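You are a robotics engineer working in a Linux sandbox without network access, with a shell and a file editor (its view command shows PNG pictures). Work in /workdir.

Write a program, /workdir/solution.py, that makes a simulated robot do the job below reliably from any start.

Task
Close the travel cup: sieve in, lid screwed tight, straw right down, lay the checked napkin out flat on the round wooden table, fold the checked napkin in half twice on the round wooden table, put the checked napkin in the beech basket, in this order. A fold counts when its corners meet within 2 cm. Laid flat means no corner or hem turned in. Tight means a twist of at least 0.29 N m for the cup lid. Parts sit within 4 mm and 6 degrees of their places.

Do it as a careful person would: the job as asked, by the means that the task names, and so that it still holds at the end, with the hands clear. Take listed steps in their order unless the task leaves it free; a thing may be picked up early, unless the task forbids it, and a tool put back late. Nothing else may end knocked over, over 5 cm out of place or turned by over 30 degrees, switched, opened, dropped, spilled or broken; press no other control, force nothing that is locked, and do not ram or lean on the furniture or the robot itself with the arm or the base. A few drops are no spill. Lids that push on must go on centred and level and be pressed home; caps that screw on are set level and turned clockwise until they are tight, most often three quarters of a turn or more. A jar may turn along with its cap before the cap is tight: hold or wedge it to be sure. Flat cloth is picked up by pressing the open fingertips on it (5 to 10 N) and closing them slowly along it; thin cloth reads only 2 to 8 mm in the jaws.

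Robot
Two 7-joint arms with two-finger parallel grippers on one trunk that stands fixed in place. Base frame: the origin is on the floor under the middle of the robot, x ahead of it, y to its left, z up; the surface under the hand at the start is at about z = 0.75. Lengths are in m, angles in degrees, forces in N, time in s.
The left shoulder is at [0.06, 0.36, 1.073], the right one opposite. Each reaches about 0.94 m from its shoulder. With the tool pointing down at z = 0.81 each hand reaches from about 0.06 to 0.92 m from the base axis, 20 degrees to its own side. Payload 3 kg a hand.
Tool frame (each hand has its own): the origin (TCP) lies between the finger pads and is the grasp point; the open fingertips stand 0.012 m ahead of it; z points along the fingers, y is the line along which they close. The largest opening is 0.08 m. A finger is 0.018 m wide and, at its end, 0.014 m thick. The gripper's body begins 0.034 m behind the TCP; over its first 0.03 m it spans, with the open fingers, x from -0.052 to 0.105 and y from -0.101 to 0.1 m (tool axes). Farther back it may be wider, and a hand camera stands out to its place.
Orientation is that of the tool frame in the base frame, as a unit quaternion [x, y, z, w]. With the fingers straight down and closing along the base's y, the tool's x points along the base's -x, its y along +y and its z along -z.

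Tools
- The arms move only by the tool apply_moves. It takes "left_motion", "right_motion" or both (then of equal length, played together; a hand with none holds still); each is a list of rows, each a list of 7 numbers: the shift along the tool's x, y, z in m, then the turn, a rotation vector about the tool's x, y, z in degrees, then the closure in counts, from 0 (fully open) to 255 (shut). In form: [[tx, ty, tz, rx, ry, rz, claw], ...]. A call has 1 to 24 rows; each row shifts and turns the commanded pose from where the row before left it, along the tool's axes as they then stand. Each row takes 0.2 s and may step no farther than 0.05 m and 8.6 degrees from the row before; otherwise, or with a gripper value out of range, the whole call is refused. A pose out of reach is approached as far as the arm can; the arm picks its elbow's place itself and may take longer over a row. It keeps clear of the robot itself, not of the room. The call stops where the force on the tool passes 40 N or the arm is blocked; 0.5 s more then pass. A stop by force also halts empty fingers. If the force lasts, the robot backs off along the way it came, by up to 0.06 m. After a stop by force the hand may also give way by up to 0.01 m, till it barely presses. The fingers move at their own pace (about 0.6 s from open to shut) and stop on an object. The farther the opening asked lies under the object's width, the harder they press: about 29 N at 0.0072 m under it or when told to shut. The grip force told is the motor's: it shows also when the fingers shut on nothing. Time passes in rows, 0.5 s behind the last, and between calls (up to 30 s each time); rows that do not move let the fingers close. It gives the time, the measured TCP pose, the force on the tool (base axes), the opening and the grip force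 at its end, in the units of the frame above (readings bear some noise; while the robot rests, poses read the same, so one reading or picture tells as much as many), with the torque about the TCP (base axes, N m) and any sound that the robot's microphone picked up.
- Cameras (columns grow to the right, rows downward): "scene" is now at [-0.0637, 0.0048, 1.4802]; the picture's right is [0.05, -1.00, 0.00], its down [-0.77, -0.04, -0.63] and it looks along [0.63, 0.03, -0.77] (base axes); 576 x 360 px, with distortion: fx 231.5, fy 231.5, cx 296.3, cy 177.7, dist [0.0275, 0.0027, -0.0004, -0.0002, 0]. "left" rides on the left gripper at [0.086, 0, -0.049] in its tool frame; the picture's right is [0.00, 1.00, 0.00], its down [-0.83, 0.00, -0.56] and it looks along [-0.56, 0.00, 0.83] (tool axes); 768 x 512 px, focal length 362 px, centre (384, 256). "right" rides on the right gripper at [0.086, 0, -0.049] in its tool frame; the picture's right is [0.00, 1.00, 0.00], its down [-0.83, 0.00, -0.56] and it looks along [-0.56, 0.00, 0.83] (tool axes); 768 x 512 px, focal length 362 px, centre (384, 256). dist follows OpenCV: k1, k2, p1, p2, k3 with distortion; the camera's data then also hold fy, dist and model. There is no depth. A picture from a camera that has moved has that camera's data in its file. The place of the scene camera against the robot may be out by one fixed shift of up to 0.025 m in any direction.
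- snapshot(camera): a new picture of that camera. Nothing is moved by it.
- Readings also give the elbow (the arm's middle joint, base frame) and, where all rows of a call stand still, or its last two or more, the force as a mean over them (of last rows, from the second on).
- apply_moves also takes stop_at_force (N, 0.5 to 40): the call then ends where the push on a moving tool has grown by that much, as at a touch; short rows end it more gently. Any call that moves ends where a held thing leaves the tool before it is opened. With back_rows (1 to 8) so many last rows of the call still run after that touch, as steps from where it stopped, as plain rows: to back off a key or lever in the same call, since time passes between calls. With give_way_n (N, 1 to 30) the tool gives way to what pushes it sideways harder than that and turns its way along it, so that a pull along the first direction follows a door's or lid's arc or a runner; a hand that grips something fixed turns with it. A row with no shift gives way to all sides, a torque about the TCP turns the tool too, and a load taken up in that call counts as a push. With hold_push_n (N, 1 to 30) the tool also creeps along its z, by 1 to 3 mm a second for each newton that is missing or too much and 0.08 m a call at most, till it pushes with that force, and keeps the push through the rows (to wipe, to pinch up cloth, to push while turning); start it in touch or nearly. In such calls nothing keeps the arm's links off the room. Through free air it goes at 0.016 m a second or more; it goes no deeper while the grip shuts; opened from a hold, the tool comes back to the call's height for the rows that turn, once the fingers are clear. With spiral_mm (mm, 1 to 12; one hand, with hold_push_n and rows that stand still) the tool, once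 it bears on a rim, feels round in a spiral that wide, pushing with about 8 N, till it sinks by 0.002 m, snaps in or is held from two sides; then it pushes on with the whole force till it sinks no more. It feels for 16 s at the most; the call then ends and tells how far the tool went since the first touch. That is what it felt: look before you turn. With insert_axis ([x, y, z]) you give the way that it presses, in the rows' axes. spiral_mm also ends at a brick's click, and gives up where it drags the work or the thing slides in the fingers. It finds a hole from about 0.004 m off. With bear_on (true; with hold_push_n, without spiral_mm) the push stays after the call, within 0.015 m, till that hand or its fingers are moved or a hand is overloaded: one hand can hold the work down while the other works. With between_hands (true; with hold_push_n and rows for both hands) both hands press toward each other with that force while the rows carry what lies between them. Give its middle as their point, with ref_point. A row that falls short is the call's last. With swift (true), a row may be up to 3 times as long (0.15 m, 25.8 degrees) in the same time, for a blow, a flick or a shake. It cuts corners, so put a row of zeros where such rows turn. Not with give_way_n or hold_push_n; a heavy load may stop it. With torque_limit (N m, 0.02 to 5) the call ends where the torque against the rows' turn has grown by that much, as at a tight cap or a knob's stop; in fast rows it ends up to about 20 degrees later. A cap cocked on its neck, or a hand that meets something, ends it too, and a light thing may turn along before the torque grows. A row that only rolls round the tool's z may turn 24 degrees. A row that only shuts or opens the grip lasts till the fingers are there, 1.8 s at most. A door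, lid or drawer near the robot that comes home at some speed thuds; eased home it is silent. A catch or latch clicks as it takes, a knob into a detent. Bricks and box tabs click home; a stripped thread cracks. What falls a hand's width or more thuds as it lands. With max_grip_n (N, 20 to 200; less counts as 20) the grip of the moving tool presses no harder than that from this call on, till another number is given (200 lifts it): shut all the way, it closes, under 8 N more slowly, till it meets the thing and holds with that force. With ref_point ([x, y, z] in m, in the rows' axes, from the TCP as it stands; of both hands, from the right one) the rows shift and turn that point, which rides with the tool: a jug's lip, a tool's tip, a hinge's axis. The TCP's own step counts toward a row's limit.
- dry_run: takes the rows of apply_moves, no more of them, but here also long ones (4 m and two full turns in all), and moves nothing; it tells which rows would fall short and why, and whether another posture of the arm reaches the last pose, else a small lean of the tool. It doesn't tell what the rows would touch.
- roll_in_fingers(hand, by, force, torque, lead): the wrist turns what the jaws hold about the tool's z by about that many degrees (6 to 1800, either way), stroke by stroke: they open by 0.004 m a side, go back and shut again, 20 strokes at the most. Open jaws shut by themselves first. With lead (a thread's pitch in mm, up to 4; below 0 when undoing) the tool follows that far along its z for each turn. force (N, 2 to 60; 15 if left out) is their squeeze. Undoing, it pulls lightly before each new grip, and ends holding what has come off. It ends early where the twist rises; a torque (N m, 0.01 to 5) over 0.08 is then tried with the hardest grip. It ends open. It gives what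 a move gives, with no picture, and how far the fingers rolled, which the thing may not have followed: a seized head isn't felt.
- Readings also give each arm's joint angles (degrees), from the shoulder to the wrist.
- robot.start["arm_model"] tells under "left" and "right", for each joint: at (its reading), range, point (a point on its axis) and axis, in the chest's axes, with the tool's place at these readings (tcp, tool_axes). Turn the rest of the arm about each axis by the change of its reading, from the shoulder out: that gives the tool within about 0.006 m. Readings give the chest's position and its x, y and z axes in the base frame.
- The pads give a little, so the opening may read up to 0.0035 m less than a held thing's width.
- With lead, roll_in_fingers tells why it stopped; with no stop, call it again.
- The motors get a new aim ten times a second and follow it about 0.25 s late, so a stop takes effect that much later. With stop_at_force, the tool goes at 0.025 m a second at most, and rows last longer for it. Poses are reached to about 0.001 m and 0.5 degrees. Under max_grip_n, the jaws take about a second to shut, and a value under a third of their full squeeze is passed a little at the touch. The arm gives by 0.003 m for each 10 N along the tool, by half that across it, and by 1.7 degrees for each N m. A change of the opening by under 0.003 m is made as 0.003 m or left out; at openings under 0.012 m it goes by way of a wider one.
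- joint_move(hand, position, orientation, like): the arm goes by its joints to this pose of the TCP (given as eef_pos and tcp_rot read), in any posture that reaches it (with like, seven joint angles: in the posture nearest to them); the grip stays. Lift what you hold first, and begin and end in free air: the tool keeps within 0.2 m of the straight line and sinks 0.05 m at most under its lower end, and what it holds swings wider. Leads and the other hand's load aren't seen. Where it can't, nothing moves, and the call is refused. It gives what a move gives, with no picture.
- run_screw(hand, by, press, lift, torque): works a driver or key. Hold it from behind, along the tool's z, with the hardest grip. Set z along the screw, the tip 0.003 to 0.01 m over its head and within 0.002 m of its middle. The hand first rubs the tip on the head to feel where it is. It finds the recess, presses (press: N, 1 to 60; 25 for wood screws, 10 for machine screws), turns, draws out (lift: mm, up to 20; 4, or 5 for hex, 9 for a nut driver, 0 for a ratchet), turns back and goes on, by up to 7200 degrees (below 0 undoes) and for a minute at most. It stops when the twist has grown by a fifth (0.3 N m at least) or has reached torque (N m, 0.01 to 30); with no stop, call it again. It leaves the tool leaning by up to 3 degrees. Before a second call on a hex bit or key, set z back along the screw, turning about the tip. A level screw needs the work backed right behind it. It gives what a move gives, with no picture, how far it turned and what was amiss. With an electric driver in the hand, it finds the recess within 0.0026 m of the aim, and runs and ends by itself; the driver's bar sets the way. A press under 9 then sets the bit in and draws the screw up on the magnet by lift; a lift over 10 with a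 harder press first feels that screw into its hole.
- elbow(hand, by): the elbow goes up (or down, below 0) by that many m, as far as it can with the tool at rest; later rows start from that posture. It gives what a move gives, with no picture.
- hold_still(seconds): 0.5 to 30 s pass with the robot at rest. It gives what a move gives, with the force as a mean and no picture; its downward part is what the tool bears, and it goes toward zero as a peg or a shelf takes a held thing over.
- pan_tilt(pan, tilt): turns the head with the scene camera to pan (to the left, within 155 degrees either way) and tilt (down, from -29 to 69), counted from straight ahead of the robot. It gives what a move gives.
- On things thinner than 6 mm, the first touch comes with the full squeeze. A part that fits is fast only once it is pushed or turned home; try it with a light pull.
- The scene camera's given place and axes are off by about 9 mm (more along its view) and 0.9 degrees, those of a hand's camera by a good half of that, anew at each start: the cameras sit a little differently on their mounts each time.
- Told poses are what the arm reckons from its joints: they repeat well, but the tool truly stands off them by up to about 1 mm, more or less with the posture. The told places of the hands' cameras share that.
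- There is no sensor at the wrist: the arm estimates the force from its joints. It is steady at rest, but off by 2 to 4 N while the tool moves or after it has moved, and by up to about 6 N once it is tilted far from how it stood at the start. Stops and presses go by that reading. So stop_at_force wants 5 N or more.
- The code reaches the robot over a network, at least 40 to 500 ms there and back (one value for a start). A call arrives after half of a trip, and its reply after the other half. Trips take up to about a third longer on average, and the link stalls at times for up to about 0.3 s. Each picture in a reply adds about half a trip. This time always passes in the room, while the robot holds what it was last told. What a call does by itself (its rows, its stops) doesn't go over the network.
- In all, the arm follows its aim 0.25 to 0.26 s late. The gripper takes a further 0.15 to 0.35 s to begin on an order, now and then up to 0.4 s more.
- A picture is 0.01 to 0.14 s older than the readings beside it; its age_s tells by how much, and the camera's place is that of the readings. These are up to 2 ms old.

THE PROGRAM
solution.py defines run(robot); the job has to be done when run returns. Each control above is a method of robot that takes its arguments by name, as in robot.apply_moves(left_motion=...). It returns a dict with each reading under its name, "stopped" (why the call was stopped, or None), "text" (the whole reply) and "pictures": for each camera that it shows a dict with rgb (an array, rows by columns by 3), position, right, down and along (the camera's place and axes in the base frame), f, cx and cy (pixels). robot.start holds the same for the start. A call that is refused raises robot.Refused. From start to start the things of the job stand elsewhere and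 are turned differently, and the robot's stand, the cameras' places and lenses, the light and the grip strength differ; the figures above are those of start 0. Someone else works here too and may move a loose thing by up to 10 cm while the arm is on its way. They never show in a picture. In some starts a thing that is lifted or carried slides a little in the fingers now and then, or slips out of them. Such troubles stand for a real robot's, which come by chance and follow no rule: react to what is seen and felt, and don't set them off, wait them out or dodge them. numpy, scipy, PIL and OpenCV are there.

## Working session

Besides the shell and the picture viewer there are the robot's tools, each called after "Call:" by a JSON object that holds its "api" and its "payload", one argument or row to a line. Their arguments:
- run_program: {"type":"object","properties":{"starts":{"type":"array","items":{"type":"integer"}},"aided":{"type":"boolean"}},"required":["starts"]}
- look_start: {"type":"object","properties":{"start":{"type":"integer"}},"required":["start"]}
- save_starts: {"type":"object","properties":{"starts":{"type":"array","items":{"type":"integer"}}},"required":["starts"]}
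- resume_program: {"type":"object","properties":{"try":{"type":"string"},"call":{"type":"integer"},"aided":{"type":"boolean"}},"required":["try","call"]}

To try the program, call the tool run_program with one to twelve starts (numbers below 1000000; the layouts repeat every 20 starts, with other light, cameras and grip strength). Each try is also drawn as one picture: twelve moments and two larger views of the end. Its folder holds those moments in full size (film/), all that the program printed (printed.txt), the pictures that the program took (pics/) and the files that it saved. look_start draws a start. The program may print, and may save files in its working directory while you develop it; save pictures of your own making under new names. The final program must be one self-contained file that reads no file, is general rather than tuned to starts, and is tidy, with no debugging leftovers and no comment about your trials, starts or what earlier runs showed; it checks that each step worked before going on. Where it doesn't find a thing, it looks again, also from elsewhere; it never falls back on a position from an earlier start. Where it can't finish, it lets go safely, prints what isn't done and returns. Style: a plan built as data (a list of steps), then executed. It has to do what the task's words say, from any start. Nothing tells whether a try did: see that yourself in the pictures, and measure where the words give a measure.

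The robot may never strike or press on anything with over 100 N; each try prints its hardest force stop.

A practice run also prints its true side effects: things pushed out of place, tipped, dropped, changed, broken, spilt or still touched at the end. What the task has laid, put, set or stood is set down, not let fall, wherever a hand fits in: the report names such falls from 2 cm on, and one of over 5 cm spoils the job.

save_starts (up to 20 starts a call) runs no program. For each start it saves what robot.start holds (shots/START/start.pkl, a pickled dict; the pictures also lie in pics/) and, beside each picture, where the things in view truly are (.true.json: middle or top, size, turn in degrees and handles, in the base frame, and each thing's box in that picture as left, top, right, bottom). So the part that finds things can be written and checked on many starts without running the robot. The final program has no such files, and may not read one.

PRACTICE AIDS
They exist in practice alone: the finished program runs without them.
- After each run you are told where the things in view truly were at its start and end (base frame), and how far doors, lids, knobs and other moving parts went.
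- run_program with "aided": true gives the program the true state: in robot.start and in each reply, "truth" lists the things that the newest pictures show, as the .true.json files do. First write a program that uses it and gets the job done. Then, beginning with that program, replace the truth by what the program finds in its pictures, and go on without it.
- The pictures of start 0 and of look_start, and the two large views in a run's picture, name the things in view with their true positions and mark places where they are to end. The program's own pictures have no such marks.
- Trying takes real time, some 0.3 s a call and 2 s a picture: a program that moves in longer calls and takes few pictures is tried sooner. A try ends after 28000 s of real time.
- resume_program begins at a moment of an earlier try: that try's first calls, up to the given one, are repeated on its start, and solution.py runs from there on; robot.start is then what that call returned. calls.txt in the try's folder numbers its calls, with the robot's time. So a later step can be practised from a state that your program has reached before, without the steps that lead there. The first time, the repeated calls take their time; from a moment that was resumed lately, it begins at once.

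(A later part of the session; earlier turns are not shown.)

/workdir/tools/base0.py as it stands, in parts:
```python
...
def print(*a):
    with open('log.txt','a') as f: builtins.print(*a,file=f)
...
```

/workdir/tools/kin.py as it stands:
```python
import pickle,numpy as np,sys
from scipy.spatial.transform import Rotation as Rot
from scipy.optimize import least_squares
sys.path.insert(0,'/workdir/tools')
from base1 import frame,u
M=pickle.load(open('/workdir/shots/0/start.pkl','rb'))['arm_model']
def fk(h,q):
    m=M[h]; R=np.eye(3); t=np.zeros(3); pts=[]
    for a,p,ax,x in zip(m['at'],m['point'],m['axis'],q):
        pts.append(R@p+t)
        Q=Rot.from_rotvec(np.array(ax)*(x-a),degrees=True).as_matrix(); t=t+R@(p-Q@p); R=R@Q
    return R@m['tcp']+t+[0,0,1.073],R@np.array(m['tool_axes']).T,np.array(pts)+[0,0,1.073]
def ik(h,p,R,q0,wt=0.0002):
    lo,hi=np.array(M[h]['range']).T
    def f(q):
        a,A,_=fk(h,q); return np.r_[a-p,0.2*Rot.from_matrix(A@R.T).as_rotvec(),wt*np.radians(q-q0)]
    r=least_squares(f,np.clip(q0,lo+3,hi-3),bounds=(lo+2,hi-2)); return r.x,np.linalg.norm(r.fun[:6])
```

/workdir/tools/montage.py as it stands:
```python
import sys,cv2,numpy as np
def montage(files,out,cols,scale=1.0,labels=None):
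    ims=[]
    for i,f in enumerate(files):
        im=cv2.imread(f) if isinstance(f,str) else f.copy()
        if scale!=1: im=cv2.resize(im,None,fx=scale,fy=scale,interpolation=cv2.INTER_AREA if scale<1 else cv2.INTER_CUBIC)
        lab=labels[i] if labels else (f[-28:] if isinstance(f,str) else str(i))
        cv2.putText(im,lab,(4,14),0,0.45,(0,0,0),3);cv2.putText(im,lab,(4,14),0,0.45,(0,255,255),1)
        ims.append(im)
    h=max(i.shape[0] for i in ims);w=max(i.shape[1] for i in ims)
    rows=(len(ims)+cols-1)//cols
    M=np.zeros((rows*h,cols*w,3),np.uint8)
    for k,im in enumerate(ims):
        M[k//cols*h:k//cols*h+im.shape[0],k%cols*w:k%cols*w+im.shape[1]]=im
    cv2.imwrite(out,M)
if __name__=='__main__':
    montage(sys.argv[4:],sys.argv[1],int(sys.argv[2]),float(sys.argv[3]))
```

Call:
{"api": "run_program", "payload": {
  "starts": [10,0,15,1]
}}

```text
start 10: the program ran to its end; ended at 70 s after 51 calls; force stops 0; side effects: none; picture: runs/033_start10/film.png
truly, at the start (base frame, m): travel cup middle [0.511, -0.041, 0.814], turned -90.0 degrees; pip sieve middle [0.608, -0.043, 0.773], turned -90.0 degrees; drinking straw middle [0.611, 0.044, 0.849], turned -90.0 degrees; cup lid middle [0.511, 0.046, 0.774], turned -90.0 degrees; checked napkin middle [0.448, -0.279, 0.767], its own corners [[0.55, -0.22, 0.752], [0.542, -0.31, 0.751], [0.463, -0.434, 0.751], [0.357, -0.239, 0.752]], 32% lying open; round wooden table top [0.733, -0.281, 0.75], turned -90.0 degrees; beech basket inside top [0.551, -0.556, 0.755], turned -90.0 degrees; cup tray middle [0.556, -0.001, 0.772], turned -90.0 degrees
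truly, at the end (base frame, m): travel cup middle [0.511, -0.041, 0.814], turned -90.0 degrees; pip sieve middle [0.608, -0.043, 0.773], turned -90.0 degrees; drinking straw middle [0.611, 0.044, 0.849], turned -90.0 degrees; cup lid middle [0.511, 0.046, 0.774], turned -90.0 degrees; checked napkin middle [0.448, -0.279, 0.767], its own corners [[0.55, -0.22, 0.752], [0.542, -0.31, 0.751], [0.463, -0.434, 0.751], [0.357, -0.239, 0.752]], 32% lying open; round wooden table top [0.733, -0.281, 0.75], turned -90.0 degrees; beech basket inside top [0.551, -0.556, 0.755], turned -90.0 degrees; cup tray middle [0.556, -0.001, 0.772], turned -90.0 degrees

start 0: the program ran to its end; ended at 71 s after 50 calls; force stops 0; side effects: none; picture: runs/033_start0/film.png
truly, at the start (base frame, m): travel cup middle [0.611, -0.141, 0.814], turned -90.0 degrees; pip sieve middle [0.708, -0.143, 0.773], turned -90.0 degrees; drinking straw middle [0.711, -0.056, 0.849], turned -90.0 degrees; cup lid middle [0.611, -0.054, 0.774], turned -90.0 degrees; checked napkin middle [0.548, -0.379, 0.767], its own corners [[0.65, -0.32, 0.752], [0.642, -0.41, 0.751], [0.563, -0.534, 0.751], [0.457, -0.339, 0.752]], 32% lying open; round wooden table top [0.833, -0.381, 0.75], turned -90.0 degrees; beech basket inside top [0.651, -0.656, 0.755], turned -90.0 degrees; cup tray middle [0.656, -0.101, 0.772], turned -90.0 degrees
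truly, at the end (base frame, m): travel cup middle [0.611, -0.141, 0.814], turned -90.0 degrees; pip sieve middle [0.708, -0.143, 0.773], turned -90.0 degrees; drinking straw middle [0.711, -0.056, 0.849], turned -90.0 degrees; cup lid middle [0.611, -0.054, 0.774], turned -90.0 degrees; checked napkin middle [0.548, -0.379, 0.767], its own corners [[0.65, -0.32, 0.752], [0.642, -0.41, 0.751], [0.563, -0.534, 0.751], [0.457, -0.339, 0.752]], 32% lying open; round wooden table top [0.833, -0.381, 0.75], turned -90.0 degrees; beech basket inside top [0.651, -0.656, 0.755], turned -90.0 degrees

start 15: the program ran to its end; ended at 83 s after 51 calls; force stops 0; side effects: none; picture: runs/033_start15/film.png
truly, at the start (base frame, m): travel cup middle [0.711, -0.141, 0.814], turned -90.0 degrees; pip sieve middle [0.808, -0.143, 0.773], turned -90.0 degrees; drinking straw middle [0.811, -0.056, 0.849], turned -90.0 degrees; cup lid middle [0.711, -0.054, 0.774], turned -90.0 degrees; checked napkin middle [0.648, -0.379, 0.767], its own corners [[0.75, -0.32, 0.752], [0.742, -0.41, 0.751], [0.663, -0.534, 0.751], [0.557, -0.339, 0.752]], 32% lying open; round wooden table top [0.933, -0.381, 0.75], turned -90.0 degrees; beech basket inside top [0.751, -0.656, 0.755], turned -90.0 degrees; cup tray middle [0.756, -0.101, 0.772], turned -90.0 degrees; blue striped towel middle [0.505, 0.299, 0.619], its own corners [[0.395, 0.35, 0.601], [0.428, 0.234, 0.601], [0.59, 0.3, 0.638], [0.619, 0.356, 0.603]], 25% lying open
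truly, at the end (base frame, m): travel cup middle [0.711, -0.141, 0.814], turned -90.0 degrees; pip sieve middle [0.808, -0.143, 0.773], turned -90.0 degrees; drinking straw middle [0.811, -0.056, 0.849], turned -90.0 degrees; cup lid middle [0.711, -0.054, 0.774], turned -90.0 degrees; checked napkin middle [0.648, -0.379, 0.767], its own corners [[0.75, -0.32, 0.752], [0.742, -0.41, 0.751], [0.663, -0.534, 0.751], [0.557, -0.339, 0.752]], 32% lying open; round wooden table top [0.933, -0.381, 0.75], turned -90.0 degrees; beech basket inside top [0.751, -0.656, 0.755], turned -90.0 degrees; blue striped towel middle [0.505, 0.299, 0.619], its own corners [[0.395, 0.35, 0.601], [0.428, 0.234, 0.601], [0.59, 0.3, 0.638], [0.619, 0.356, 0.603]], 25% lying open

start 1: the program ran to its end; ended at 75 s after 50 calls; force stops 0; side effects: none; picture: runs/033_start1/film.png
truly, at the start (base frame, m): travel cup middle [0.661, -0.041, 0.814], turned -90.0 degrees; pip sieve middle [0.758, -0.043, 0.773], turned -90.0 degrees; drinking straw middle [0.761, 0.044, 0.849], turned -90.0 degrees; cup lid middle [0.661, 0.046, 0.774], turned -90.0 degrees; checked napkin middle [0.598, -0.279, 0.767], its own corners [[0.7, -0.22, 0.752], [0.692, -0.31, 0.751], [0.613, -0.434, 0.751], [0.507, -0.239, 0.752]], 32% lying open; round wooden table top [0.883, -0.281, 0.75], turned -90.0 degrees; beech basket inside top [0.701, -0.556, 0.755], turned -90.0 degrees; cup tray middle [0.706, -0.001, 0.772], turned -90.0 degrees
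truly, at the end (base frame, m): travel cup middle [0.661, -0.041, 0.814], turned -90.0 degrees; pip sieve middle [0.758, -0.043, 0.773], turned -90.0 degrees; drinking straw middle [0.761, 0.044, 0.849], turned -90.0 degrees; cup lid middle [0.661, 0.046, 0.774], turned -90.0 degrees; checked napkin middle [0.598, -0.279, 0.767], its own corners [[0.7, -0.22, 0.752], [0.692, -0.31, 0.751], [0.613, -0.434, 0.751], [0.507, -0.239, 0.752]], 32% lying open; round wooden table top [0.883, -0.281, 0.75], turned -90.0 degrees; beech basket inside top [0.701, -0.556, 0.755], turned -90.0 degrees
```

```bash
cd /workdir; for k in 10 0; do echo "=== $k"; sed -E 's/ F\[[^]]*\] T[-0-9.]* w[0-9.]* g[0-9]*//g; s/<_run_code<_run_module_as_main//; s/_run_code<_run_module_as_main//; s/, /,/g; s/out of reach,approached as far as the arm can/OOR/' runs/033_start$k/log.txt | cut -c1-330; done
```

```text
=== 10
choice [ 0.031 -0.045  0.027  0.021]
#1 t4 travel r[606,-364,1090] q[6,-2,4,115,4,90,9] 
LIKE None
#2 t8 travel r[452,-480,850] q[6,-12,-12,172,-7,24,-89] 
#3 t12  l[452,-279,850] q[37,30,23,118,-15,28,-20] 
DRY splay0 10 left hand would fall short: row 1 (row 1: the arm would meet the other arm; short by 0.008 m and 1.0 degrees; another posture of the arm reaches the last pose) right hand would fall short: row 3 (row 3: the arm would meet the robot's body; short by 0.038 m and 2.0 degrees; another posture of the arm reaches the las
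DRY splay4 10 left hand would fall short: row 2 (row 2: the arm would meet the other arm; short by 0.033 m and 0.0 degrees; another posture of the arm reaches the last pose)
DRY splay8 10 left hand would fall short: row 2 (row 2: the arm would meet the other arm; short by 0.012 m and 0.0 degrees; another posture of the arm reaches the last pose)
#4 t14  l[410,-168,900] q[25,7,34,143,1,24,-33] 
LIKE [-20,20,10,158,-30,8,-75]
#5 t16 jm r[451,-479,870] q[-5,-17,1,172,1,29,-94] 
#6 t16  r[451,-480,850] q[-5,-12,1,172,0,24,-94] 
#7 t18  l[451,-280,850] q[37,30,24,118,-16,28,-19] 
DRY splay0 10 left hand would fall short: row 1,2 (row 1: the arm would meet the other arm; short by 0.018 m and 2.0 degrees; another posture of the arm reaches the last pose)
DRY splay4 10 left hand would fall short: row 1,2 (row 1: the arm would meet the other arm; short by 0.008 m and 0.0 degrees; another posture of the arm reaches the last pose)
DRY splay8 10 left hand would fall short: row 2 (row 2: the arm would meet the other arm; short by 0.022 m and 0.0 degrees; another posture of the arm reaches the last pose)
#8 t20  l[411,-168,900] q[23,7,35,143,1,24,-32] 
LIKE [-60,25,38,155,-70,15,-46]
REFUSED it found no way there; nothing moved
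#9 t20  r[451,-480,850] q[-5,-12,1,172,0,24,-94] 
#10 t22  l[451,-281,850] q[36,30,25,118,-17,28,-18] 
DRY splay0 10 left hand would fall short: row 1,2 (row 1: the arm would meet the other arm; short by 0.018 m and 2.0 degrees; another posture of the arm reaches the last pose)
DRY splay4 10 left hand would fall short: row 1,2 (row 1: the arm would meet the other arm; short by 0.008 m and 0.0 degrees; another posture of the arm reaches the last pose)
DRY splay8 10 left hand would fall short: row 2 (row 2: the arm would meet the other arm; short by 0.022 m and 0.0 degrees; another posture of the arm reaches the last pose)
#11 t24  l[411,-168,899] q[22,7,37,143,0,24,-32] 
LIKE [-85,36,55,155,-85,30,-41]
REFUSED it found no way there; nothing moved
#12 t24  r[451,-480,850] q[-5,-12,1,172,0,24,-94] 
#13 t26  l[451,-281,850] q[35,30,26,118,-18,29,-18] 
DRY splay0 10 left hand would fall short: row 1,2 (row 1: the arm would meet the other arm; short by 0.018 m and 2.0 degrees; another posture of the arm reaches the last pose)
DRY splay4 10 left hand would fall short: row 1,2 (row 1: the arm would meet the other arm; short by 0.008 m and 0.0 degrees; another posture of the arm reaches the last pose)
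DRY splay8 10 left hand would fall short: row 2 (row 2: the arm would meet the other arm; short by 0.022 m and 0.0 degrees; another posture of the arm reaches the last pose)
#14 t27  l[410,-167,899] q[20,7,38,143,0,24,-32] 
#15 t31  l[613,166,1076] q[-9,-16,19,134,6,61,7] 
T5 45 -1
#16 t33 travel r[422,-594,930] q[-1,-36,-33,172,-28,43,-142] 
#17 t35  r[387,-630,896] q[6,-54,-79,174,-49,42,-154]  right hand OOR: row 4 (row 4: the arm would meet the robot's body; short by 0.02 m and 8.0 degrees)
DRY down 9 right hand would fall short: row 1,2,3,4,5,6,7 (row 1: the arm would meet the robot's body; short by 0.054 m and 0.0 degrees; another posture of the arm reaches the last pose)
#18 PIC right 
#19 t36  r[422,-594,960] q[13,-50,-48,169,-42,58,-131] 
T5 45 1
#20 t42 travel r[423,-595,930] q[-17,-32,-13,173,-11,40,25] 
#21 t42 travel r[423,-595,930] q[-17,-32,-13,173,-11,40,25] 
#22 t45  r[351,-665,860] q[-74,-4,6,164,53,58,-68] 
DRY down 9 every row is in reach
#23 PIC right 
#24 t47  r[423,-594,960] q[-62,-46,42,169,36,55,-8] 
T5 25 -1
#25 t52 travel r[413,-566,930] q[-32,-34,12,173,10,47,-145] 
#26 t55  r[321,-607,860] q[-33,-13,-36,171,34,55,-209] 
DRY down 9 right hand would fall short: row 6 (row 6: joint 4 at its end (1 is at the shoulder); short by 0.006 m and 1.0 degrees; another posture of the arm reaches the last pose)
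#27 t56  r[332,-603,871] q[-46,-18,-16,174,36,53,-204]  right hand OOR: row 1 (row 1: joint 4 at its end (1 is at the shoulder); short by 0.007 m and 2.0 degrees)
T5 25 1
#28 t61 travel r[399,-573,919] q[-85,-70,68,170,67,81,-43] 
#29 t63 travel r[413,-566,930] q[-84,-78,72,167,66,86,-6] 
#30 t65  r[322,-608,860] q[-137,-35,79,167,64,84,-52] 
DRY down 9 every row is in reach
#31 t67  r[412,-565,960] q[-83,-82,66,167,63,89,-6] 
#32 t70 travel r[266,-750,1006] q[-108,-50,40,164,34,63,-117] 
#33 PIC right 
=== 0
choice [-0.009  0.029  0.022  0.114]
#1 t5 travel r[606,-365,1090] q[-1,14,1,94,0,95,0] 
LIKE None
#2 t9 travel r[411,-406,850] q[-4,-4,-4,165,-1,19,-97] 
#3 t13  l[411,-206,850] q[36,37,23,106,-16,34,-24] 
DRY splay0 11 left hand would fall short: row 1,2 (row 1: the arm would meet the other arm; short by 0.009 m and 1.0 degrees; another posture of the arm reaches the last pose)
DRY splay4 11 left hand would fall short: row 1,2 (row 1: the arm would meet the other arm; short by 0.01 m and 1.0 degrees; another posture of the arm reaches the last pose)
DRY splay8 11 left hand would fall short: row 2 (row 2: the arm would meet the other arm; short by 0.033 m and 0.0 degrees; another posture of the arm reaches the last pose)
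#4 t14  l[370,-94,900] q[23,15,31,132,-6,28,-32] 
LIKE [-20,20,10,158,-30,8,-75]
#5 t15 jm r[411,-405,870] q[2,-8,-11,165,-4,23,-95] 
#6 t16  r[411,-407,851] q[3,-4,-11,164,-2,19,-96] 
#7 t17  l[411,-206,850] q[35,37,24,106,-16,34,-23] 
DRY splay0 11 left hand would fall short: row 1,2 (row 1: the arm would meet the other arm; short by 0.008 m and 1.0 degrees; another posture of the arm reaches the last pose)
DRY splay4 11 left hand would fall short: row 1,2 (row 1: the arm would meet the other arm; short by 0.009 m and 1.0 degrees; another posture of the arm reaches the last pose)
DRY splay8 11 left hand would fall short: row 2 (row 2: the arm would meet the other arm; short by 0.033 m and 0.0 degrees; another posture of the arm reaches the last pose)
#8 t19  l[371,-94,900] q[22,15,32,132,-6,28,-32] 
LIKE [-60,25,38,155,-70,15,-46]
#9 t23 jm r[411,-407,870] q[-112,66,91,157,-79,68,-47] 
#10 t24  r[411,-405,850] q[-110,65,87,157,-83,66,-45] 
#11 t25  l[411,-206,850] q[35,37,24,106,-17,34,-23] 
DRY splay0 11 every row is in reach
DRY splay4 11 every row is in reach
DRY splay8 11 every row is in reach
#12 t27  l[371,-94,900] q[22,15,32,132,-7,28,-31] 
LIKE [-85,36,55,155,-85,30,-41]
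#13 t28 jm r[412,-406,870] q[-112,63,91,158,-78,66,-47] 
#14 t28  r[410,-406,850] q[-110,62,87,157,-81,64,-46] 
#15 t30  l[411,-207,850] q[34,37,25,105,-18,35,-22] 
DRY splay0 11 every row is in reach
DRY splay4 11 every row is in reach
DRY splay8 11 every row is in reach
#16 t32  l[371,-94,900] q[21,16,33,132,-7,28,-31] 
#17 t35  l[555,202,1100] q[-1,-6,18,121,2,65,16] 
T5 45 -1
#18 t37 travel r[422,-594,931] q[-127,69,97,143,-72,78,-120] 
#19 t39  r[351,-665,860] q[-152,87,76,142,-53,57,-163] 
DRY down 9 every row is in reach
#20 PIC right 
#21 t40  r[422,-594,960] q[-132,51,102,144,-57,66,-127] 
T5 45 1
#22 t46 travel r[422,-594,930] q[-147,15,112,149,-23,40,30] 
#23 t47 travel r[422,-594,930] q[-147,15,112,149,-23,40,29] 
#24 t48  r[351,-665,861] q[-143,53,73,145,-12,39,-12] 
DRY down 9 every row is in reach
#25 PIC right 
#26 t50  r[422,-594,960] q[-151,21,117,147,-26,46,32] 
T5 25 -1
#27 t55 travel r[412,-566,930] q[-132,52,99,148,-61,63,-102] 
#28 t57  r[320,-608,861] q[-164,73,69,161,-62,30,-148] 
DRY down 9 every row is in reach
#29 t59  r[412,-566,960] q[-139,42,108,149,-49,58,-109] 
T5 25 1
#30 t64 travel r[412,-566,930] q[-148,22,114,152,-32,42,58] 
#31 t65 travel r[412,-566,930] q[-148,22,114,152,-32,42,58] 
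#32 t67  r[320,-608,860] q[-159,58,71,164,-39,19,16] 
DRY down 9 every row is in reach
#33 t68  r[413,-566,960] q[-149,28,117,150,-35,49,61] 
#34 t71 travel r[211,-635,998] q[-164,99,116,158,-69,108,-10]  right hand OOR: row 11 (row 11: joint 1,2 at its end (1 is at the shoulder); short by 0.023 m and 7.0 degrees)
Traceback (most recent call last):
  File "solution.py",line 1708,in run
    sc.view_from('right',looking_at(np.array((.25,-.62,.74)),.36,200,0,5))
    ~~~~~~~~~~~~^^^^^^^^^^^^^^^^^^^^^^^^^^^^^^^^^^^^^^^^^^^^^^^^^^^^^^^^^^
  File "solution.py",line 717,in view_from
    self.travel(hand,within_reach(hand,waypoint),dict(rows=2))
    ~~~~~~~~~~~^^^^^^^^^^^^^^^^^^^^^^^^^^^^^^^^^^^^^^^^^^^^^^^^^^
  File "solution.py",line 765,in travel
    arms.go(hand,*way,goal,*then,**options)
    ~~~~~~~^^^^^^^^^^^^^^^^^^^^^^^^^^^^^^^^^^^^
  File "solution.py",line 690,in go
    self.move({hand: way},**options)
    ~~~~~~~~~^^^^^^^^^^^^^^^^^^^^^^^^
  File "solution.py",line 687,in move
    raise Failed(f"the {hand} hand fell short of its place")
<run_path>.Failed: the right hand fell short of its place
```

```bash
cd /workdir; for k in 15 1; do echo "=== $k"; sed -E 's/ F\[[^]]*\] T[-0-9.]* w[0-9.]* g[0-9]*//g; s/<_run_code<_run_module_as_main//; s/_run_code<_run_module_as_main//; s/, /,/g; s/out of reach,approached as far as the arm can/OOR/; s/; another posture.*//' runs/033_start$k/log.txt | grep -v "splay[48]\| l\[" | cut -c1-170 | head -36; done; python3 - <<'E'
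import sys; sys.path.insert(0,'/workdir/tools')
import kin,numpy as np
for a,b in(([-1,14,1,94,0,95,0],[-112,66,91,157,-79,68,-47]),([6,-2,4,115,4,90,9],[-110,50,88,168,-79,60,-47])):
    print([np.round(kin.fk('right',q)[0],2).tolist() for q in np.linspace(a,b,7)])
E
python3 tools/montage.py tmp/m.png 3 0.65 runs/033_start10/pics/*_right.png runs/033_start0/pics/*_right.png runs/033_start1/pics/*_right.png
```

```text
=== 15
choice [0.005 0.078 0.138 0.165]
#1 t5 travel r[606,-365,1089] q[0,38,-1,58,0,108,-1] 
LIKE None
#2 t9 travel r[426,-357,850] q[-9,11,9,144,-4,25,-87] 
DRY splay0 12 every row is in reach
LIKE [-20,20,10,158,-30,8,-75]
#5 t17 jm r[425,-358,870] q[-24,8,23,144,-6,28,-86] 
#6 t18  r[426,-356,850] q[-23,11,22,144,-10,26,-82] 
DRY splay0 12 every row is in reach
LIKE [-60,25,38,155,-70,15,-46]
#9 t24 jm r[425,-357,870] q[-71,22,67,142,-37,35,-64] 
#10 t25  r[426,-357,850] q[-66,24,61,142,-41,33,-61] 
DRY splay0 12 every row is in reach
LIKE [-85,36,55,155,-85,30,-41]
#13 t30 jm r[426,-357,870] q[-79,36,76,140,-54,44,-53] 
#14 t31  r[426,-356,850] q[-76,36,71,140,-56,42,-50] 
DRY splay0 12 every row is in reach
T5 45 -1
#18 t41 travel r[421,-594,930] q[-107,47,84,129,-56,61,-124] 
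#19 t43  r[351,-664,860] q[-133,82,74,133,-49,46,-159] 
DRY down 9 every row is in reach
#20 PIC right 
#21 t46  r[422,-594,960] q[-109,45,89,128,-53,64,-126] 
T5 45 1
#22 t52 travel r[422,-594,930] q[-88,14,61,132,-19,42,32] 
#23 t53 travel r[422,-594,930] q[-88,14,61,132,-19,42,31] 
#24 t55  r[351,-664,860] q[-123,52,69,137,-4,32,-10] 
DRY down 9 every row is in reach
#25 PIC right 
#26 t58  r[422,-595,960] q[-96,10,69,132,-13,45,28] 
T5 25 -1
#27 t63 travel r[412,-566,930] q[-108,41,86,133,-52,56,-104] 
#28 t65  r[320,-608,860] q[-139,71,67,151,-68,19,-131] 
DRY down 9 every row is in reach
#29 t67  r[412,-566,960] q[-112,40,91,132,-49,60,-105] 
T5 25 1
=== 1
choice [-0.01   0.016 -0.003  0.104]
#1 t4 travel r[606,-366,1090] q[7,26,1,77,3,101,8] 
LIKE None
#2 t8 travel r[409,-419,850] q[1,3,4,156,0,21,-84] 
DRY splay0 11 every row is in reach
LIKE [-20,20,10,158,-30,8,-75]
#5 t14 jm r[409,-419,870] q[1,-1,5,156,1,25,-84] 
#6 t15  r[411,-418,850] q[1,3,4,156,-2,21,-83] 
DRY splay0 11 every row is in reach
LIKE [-60,25,38,155,-70,15,-46]
#9 t22 jm r[409,-418,870] q[-89,28,87,152,-51,38,-48] 
#10 t23  r[410,-418,851] q[-82,27,79,152,-54,34,-46] 
DRY splay0 11 every row is in reach
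LIKE [-85,36,55,155,-85,30,-41]
#13 t28 jm r[409,-419,870] q[-89,28,87,153,-51,37,-48] 
#14 t28  r[410,-419,850] q[-82,27,79,152,-52,35,-47] 
DRY splay0 11 every row is in reach
T5 45 -1
#18 t38 travel r[423,-595,930] q[-115,45,96,144,-56,58,-114] 
#19 t40  r[352,-665,860] q[-144,79,72,152,-58,40,-153] 
DRY down 9 every row is in reach
#20 PIC right 
#21 t42  r[424,-595,959] q[-118,45,102,143,-52,62,-116] 
T5 45 1
#22 t47 travel r[423,-595,929] q[-137,11,118,148,-16,38,39] 
#23 t48 travel r[423,-594,930] q[-137,12,118,148,-16,38,39] 
#24 t50  r[352,-664,860] q[-135,51,75,157,-10,23,-6] 
DRY down 9 every row is in reach
#25 PIC right 
#26 t52  r[423,-594,960] q[-145,16,126,147,-18,44,41] 
T5 25 -1
#27 t57 travel r[413,-566,930] q[-117,41,99,148,-52,54,-92] 
#28 t60  r[322,-607,860] q[-140,45,75,172,-26,3,-156] 
DRY down 9 every row is in reach
#29 t62  r[413,-566,961] q[-144,20,128,150,-22,45,-113] 
T5 25 1
[[0.61, -0.36, 1.09], [0.56, -0.44, 0.96], [0.48, -0.47, 0.85], [0.42, -0.47, 0.79], [0.39, -0.44, 0.78], [0.39, -0.41, 0.8], [0.41, -0.41, 0.87]]
[[0.51, -0.27, 1.09], [0.48, -0.36, 0.97], [0.42, -0.42, 0.88], [0.36, -0.44, 0.82], [0.32, -0.43, 0.79], [0.31, -0.4, 0.79], [0.32, -0.37, 0.82]]
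```

View /workdir/tmp/m.png

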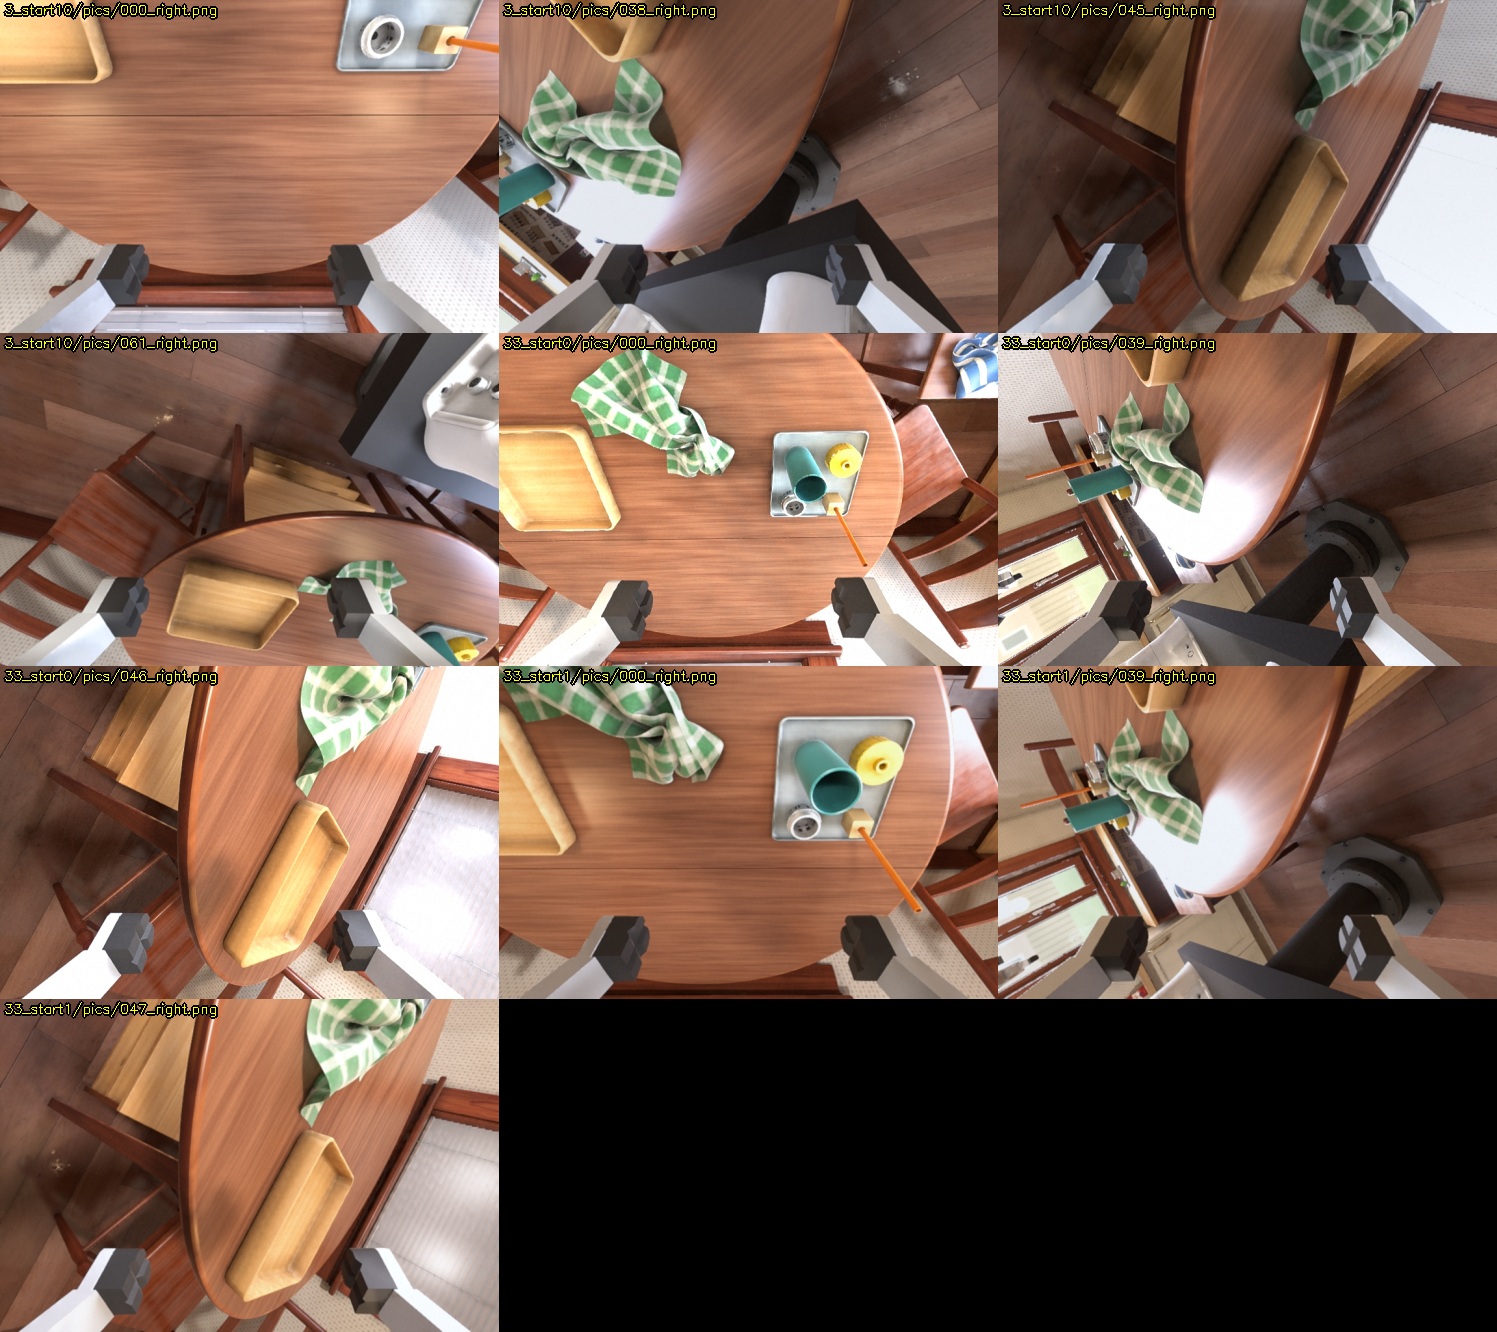

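```bash
cd /workdir; wc -l src/*.py; cat src/a_head.py src/e_arms.py
```

```text
   87 src/a_head.py
  254 src/b_vision.py
   59 src/c_things.py
  104 src/d_napkin.py
  191 src/e_arms.py
  137 src/f_scene.py
  283 src/g_cup.py
  445 src/h_cloth.py
   49 src/y_plan.py
   65 src/z_practice.py
 1674 total
"""Close the travel cup, then flatten, fold and stow the checked napkin.

Lengths are in metres, angles in degrees, forces in newtons, places in the base frame.
"""
import itertools
import re
from collections import Counter, namedtuple
from contextlib import suppress
from functools import partial

import cv2
import numpy as np
from scipy import ndimage
from scipy.optimize import differential_evolution, least_squares
from scipy.sparse import coo_matrix
from scipy.sparse.csgraph import connected_components
from scipy.spatial.transform import Rotation

TABLE = 0.75
UP = np.array([0.0, 0.0, 1.0])
HANDS = ("left", "right")
SIDE = {"left": 1, "right": -1}


class Failed(Exception):
    """A step did not come out as it should."""


# ---------------------------------------------------------------- geometry

def unit(azimuth):
    return np.array([np.cos(np.radians(azimuth)), np.sin(np.radians(azimuth)), 0.0])


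def heading(vector):
    return np.degrees(np.arctan2(vector[1], vector[0]))


def wrap(angle, middle=0.0, period=360.0):
    return (angle - middle + period / 2) % period - period / 2 + middle


def at(point, z=0.0):
    """The point at another height."""
    return np.array([point[0], point[1], z])


def length(vector):
    return np.linalg.norm(vector, axis=-1)


def normed(vector):
    return vector / np.maximum(length(vector), 1e-12)[..., None]


def box_distance(beyond):
    """The signed distance from a box, given how far a point lies beyond its faces along each axis."""
    return length(np.maximum(beyond, 0)) + np.minimum(beyond.max(-1), 0)


def circles(*rings, count=48):
    """Points on level circles about the z axis, each given as (radius, height)."""
    return np.array([radius * unit(a) + z * UP for radius, z in rings for a in np.arange(count) * 360 / count])


def rectangle(long, wide, rounding):
    """Points on the corners of a level, rounded rectangle."""
    arc = circles((rounding, 0.0), count=16)
    shifts = [(x * (long / 2 - rounding), y * (wide / 2 - rounding), 0) for x in (-1, 1) for y in (-1, 1)]
    return np.vstack([arc + shift for shift in shifts])


def placed(points, pose):
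    """The points of a body at a pose: a shift and a rotation vector in degrees."""
    return Rotation.from_rotvec(pose[3:], degrees=True).apply(points) + pose[:3]


def hull(points, flat, count):
    """Evenly spread points and outward normals of the convex outline of `flat`, the 2-d image of `points`."""
    order = cv2.convexHull(flat.astype(np.float32), returnPoints=False)[:, 0]
    order = np.r_[order, order[0]]
    sides = np.diff(flat[order], axis=0)
    run = np.r_[0, np.cumsum(length(sides))]
    marks = (np.arange(count) + 0.5) / count * run[-1]
    normals = normed(sides[np.searchsorted(run, marks) - 1] @ [[0, -1], [1, 0]])
    return np.stack([np.interp(marks, run, column) for column in points[order].T], 1), normals


# ---------------------------------------------------------------- the arms
#
# A waypoint is a dict. "to" and "z" give the grasp point and "by" shifts it; "azimuth" is the direction in which
# the hand's camera stands out and "turn" changes it; "lean" is the level vector, in degrees, toward which the
# fingers lean from straight down; "jaws" is the opening; "rows" is the least number of rows to take.

SHOULDER = {"left": np.array([0.06, 0.36, 1.073]), "right": np.array([0.06, -0.36, 1.073])}
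MID_AZIMUTH = {"left": 100.0, "right": 240.0}
CAMERA_PLACE, CAMERA_TILT = np.array([0.086, 0.0, -0.049]), 34.2
OPEN, LEVEL = 0.08, np.zeros(3)
LEANS = sorted(range(-35, 66), key=abs)
PARK = {"left": dict(to=(0.42, 0.30, 1.08), azimuth=110, lean=LEVEL, jaws=OPEN),
        "right": dict(to=(0.50, -0.55, 1.08), azimuth=200, lean=LEVEL, jaws=OPEN)}


def tool_axes(azimuth, lean):
    upright = np.stack([unit(azimuth), unit(azimuth - 90), -UP], 1)
    return cv2.Rodrigues(np.radians([lean[1], -lean[0], 0.0]))[0] @ upright


def hand_boxes(jaws):
    """The hand as boxes in the tool's axes, each with its least and greatest x, y and z; the last four are fingers."""
    y = jaws / 2
    return np.array([[-.031, .031, -.102, .102, -.11, -.034], [-.053, 0, -.019, .019, -.085, -.043],
                     [.068, .106, -.016, .016, -.075, -.034], [0, .08, -.008, .008, -.10, -.05],
                     [-.046, .046, -.02, .02, -.3, -.1], [-.036, .036, -.036, .036, -.3, -.1],
                     [-.02, .02, -.046, .046, -.3, -.1],
                     [-.01, .01, y, y + .015, -.01, .012], [-.012, .012, y, y + .026, -.034, -.008],
                     [-.01, .01, -y - .015, -y, -.01, .012], [-.012, .012, -y - .026, -y, -.034, -.008]])


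def clearance(points, pose):
    """How near the hand at a full waypoint comes to any of the points, up to 3 cm; below zero inside it."""
    local = (points - pose["to"]) @ tool_axes(pose["azimuth"], pose["lean"])
    local = local[((local > (-0.085, -0.135, -0.33)) & (local < (0.14, 0.135, 0.045))).all(1), None]
    boxes = hand_boxes(pose.get("jaws", OPEN))
    return box_distance(np.maximum(boxes[:, 0::2] - local, local - boxes[:, 1::2])).min(initial=0.03)


def spare_reach(hand, pose):
    """How far the wrist at a full waypoint stays from the far and the near end of the arm's reach."""
    fingers = tool_axes(pose["azimuth"], pose["lean"])[:, 2]
    wrist = pose["to"] - 0.207 * fingers - SHOULDER[hand]
    along = wrist @ fingers
    stretch = np.hypot(along, np.sqrt(max(wrist @ wrist - along ** 2, 0)) - 0.088)
    return min(0.719 - stretch, stretch - 0.215)


def reaching(hand, place, azimuth, toward=None, spare=0.008, lean=LEVEL):
    """The waypoint at a place with the least further lean, along `toward`, that leaves the arm reach to spare."""
    toward = normed(at(place - SHOULDER[hand])) if toward is None else toward
    best = (-np.inf, None)
    for angle in LEANS:
        pose = dict(to=place, azimuth=azimuth, lean=lean + angle * toward)
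        best = max(best, (spare_reach(hand, pose), pose), key=lambda pair: pair[0])
        if best[0] >= spare:
            break
    return best[1]


def within_reach(hand, pose):
    """The waypoint, shifted level toward or away from the shoulder if the arm would not get there."""
    outward = normed(at(pose["to"] - SHOULDER[hand]))
    poses = [dict(pose, to=pose["to"] + 0.01 * shift * outward) for shift in sorted(range(-30, 20), key=abs)]
    return next((shifted for shifted in poses if spare_reach(hand, shifted) > 0.02), pose)


def looking_at(target, distance, azimuth, lean=0.0, above=12.0):
    """The waypoint from which the hand's camera sees the target that many degrees above its picture's middle."""
    angle = np.radians(CAMERA_TILT - above)
    sight = CAMERA_PLACE + distance * np.array([-np.sin(angle), 0, np.cos(angle)])
    lean = lean * unit(azimuth)
    return dict(to=target - tool_axes(azimuth, lean) @ sight, azimuth=azimuth, lean=lean)


class Arms:
    """Leads the hands through waypoints and keeps track of what they were last told."""

    def __init__(self, robot):
        self.robot, self.state = robot, robot.start
        self.aim = {hand: self.measured(hand) for hand in HANDS}

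    def place(self, hand):
        return np.array(self.state[hand + "_eef_pos"])

    def axes(self, hand):
        return Rotation.from_quat(self.state[hand + "_tcp_rot"]).as_matrix()

    def width(self, hand):
        return self.state[hand + "_width"]

    def measured(self, hand):
        """The hand's state as a vector: place, azimuth, lean and opening."""
        camera, _, fingers = self.axes(hand).T
        lean = normed(fingers[:2]) * np.degrees(np.arctan2(length(fingers[:2]), -fingers[2]))
        azimuth = heading(Rotation.from_rotvec([-lean[1], lean[0], 0], degrees=True).apply(camera))
        return np.r_[self.place(hand), wrap(azimuth, MID_AZIMUTH[hand]), lean, self.width(hand)]

    def bodies(self, hand):
        """The corners of the hand's boxes, where they now are."""
        corners = [list(itertools.product(*box.reshape(3, 2))) for box in hand_boxes(self.width(hand))]
        return self.place(hand) + np.array(corners) @ self.axes(hand).T

    @staticmethod
    def waypoint(aim):
        return dict(to=aim[:3], azimuth=aim[3], lean=at(aim[4:6]), jaws=aim[6])

    @staticmethod
    def advanced(hand, before, way):
        """The aim at a waypoint; the hand leans further where the arm would not get there otherwise."""
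        aim = before.copy()
        to = way.get("to", ())
        aim[:len(to)] = to
        aim[2] = way.get("z", aim[2])
        aim[:3] += way.get("by", 0)
        aim[3] = wrap(way.get("azimuth", aim[3]), MID_AZIMUTH[hand]) + way.get("turn", 0)
        aim[4:6] = way.get("lean", aim[4:6])[:2]
        aim[6] = way.get("jaws", aim[6])
        if length((aim - before)[:3]) > 0.005:
            aim[4:6] = reaching(hand, aim[:3], aim[3], spare=0.001, lean=at(aim[4:6]))["lean"][:2]
        return aim

    def paths(self, ways, step=0.04, turn=8):
        """The aims, row by row, that take the hands through their waypoints together."""
        paths = {hand: [self.aim[hand]] for hand in ways}
        for stage in itertools.zip_longest(*ways.values(), fillvalue={}):
            goals = [self.advanced(hand, paths[hand][-1], way) for hand, way in zip(ways, stage)]
            changes = np.array([goal - paths[hand][-1] for hand, goal in zip(ways, goals)])
            rows = max(max(way.get("rows", 1) for way in stage), length(changes[:, :3]).max() / step,
                       (np.abs(changes[:, 3]) + length(changes[:, 4:6])).max() / turn)
            for hand, goal in zip(ways, goals):
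                paths[hand] += list(np.linspace(paths[hand][-1], goal, int(np.ceil(rows - 1e-6)) + 1)[1:])
        return paths

    @staticmethod
    def row(before, after):
        axes = tool_axes(before[3], before[4:6])
        turn = Rotation.from_matrix(axes.T @ tool_axes(after[3], after[4:6])).as_rotvec(degrees=True)
        return np.r_[axes.T @ (after - before)[:3], turn].tolist() + [round(255 * (1 - np.clip(after[6] / OPEN, 0, 1)))]

    def aim_after(self, hand, path, push):
        """What the hand is told once a call along this path has ended."""
        now, stop, aim = self.measured(hand), self.state["stopped"], path[-1].copy()
        if stop:
            row = re.search(r"row (\d+)", stop)
            last = min(int(row.group(1)), len(path) - 1) if row else len(path) - 1
            aim, step = path[last].copy(), path[last] - path[last - 1]
            if "row's line" in stop and step[:3].any():
                aim[:6] += step[:6] * ((now - aim)[:3] @ step[:3]) / (step[:3] @ step[:3])
            else:
                aim[:6] = now[:6]
        elif push:
            fingers = tool_axes(aim[3], aim[4:6])[:, 2]
            aim[:3] += fingers * ((now - aim)[:3] @ fingers + 0.0003 * push)
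        elif length(self.state[hand + "_force"]) < 8:
            for part, tolerance in ((slice(0, 3), 0.0016), (slice(3, 6), 1.0)):
                if np.abs(now - aim)[part].max() > tolerance:
                    aim[part] = now[part]
        return aim

    def feel(self, ways, step=0.04, turn=8, **options):
        """Move the hands, each through its list of waypoints; returns why they were stopped, or None."""
        paths = self.paths(ways, step, turn)
        for first in range(0, max(map(len, paths.values())) - 1, 24):
            parts = {hand: path[first:first + 25] for hand, path in paths.items()}
            motions = {hand + "_motion": list(map(self.row, part, part[1:])) for hand, part in parts.items()}
            self.state = self.robot.apply_moves(**motions, **options)
            for hand, part in parts.items():
                self.aim[hand] = self.aim_after(hand, part, options.get("hold_push_n"))
            if self.state["stopped"]:
                return self.state["stopped"]
        return None

    def move(self, ways, step=0.04, turn=8, **options):
        """As `feel`, for moves that have to arrive."""
        goals = {hand: path[-1] for hand, path in self.paths(ways, step, turn).items()}
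        stop = self.feel(ways, step, turn, **options)
        if stop:
            raise Failed("a move was stopped: " + stop.split(";")[0])
        for hand, goal in goals.items():
            if length((self.place(hand) - goal[:3])[:2 if "hold_push_n" in options else 3]) > 0.012:
                raise Failed(f"the {hand} hand fell short of its place")

    def go(self, hand, *way, **options):
        self.move({hand: way}, **options)

    def each(self, hands, *way, **options):
        """Move several hands through the same waypoints."""
        self.move({hand: way for hand in hands}, **options)
```

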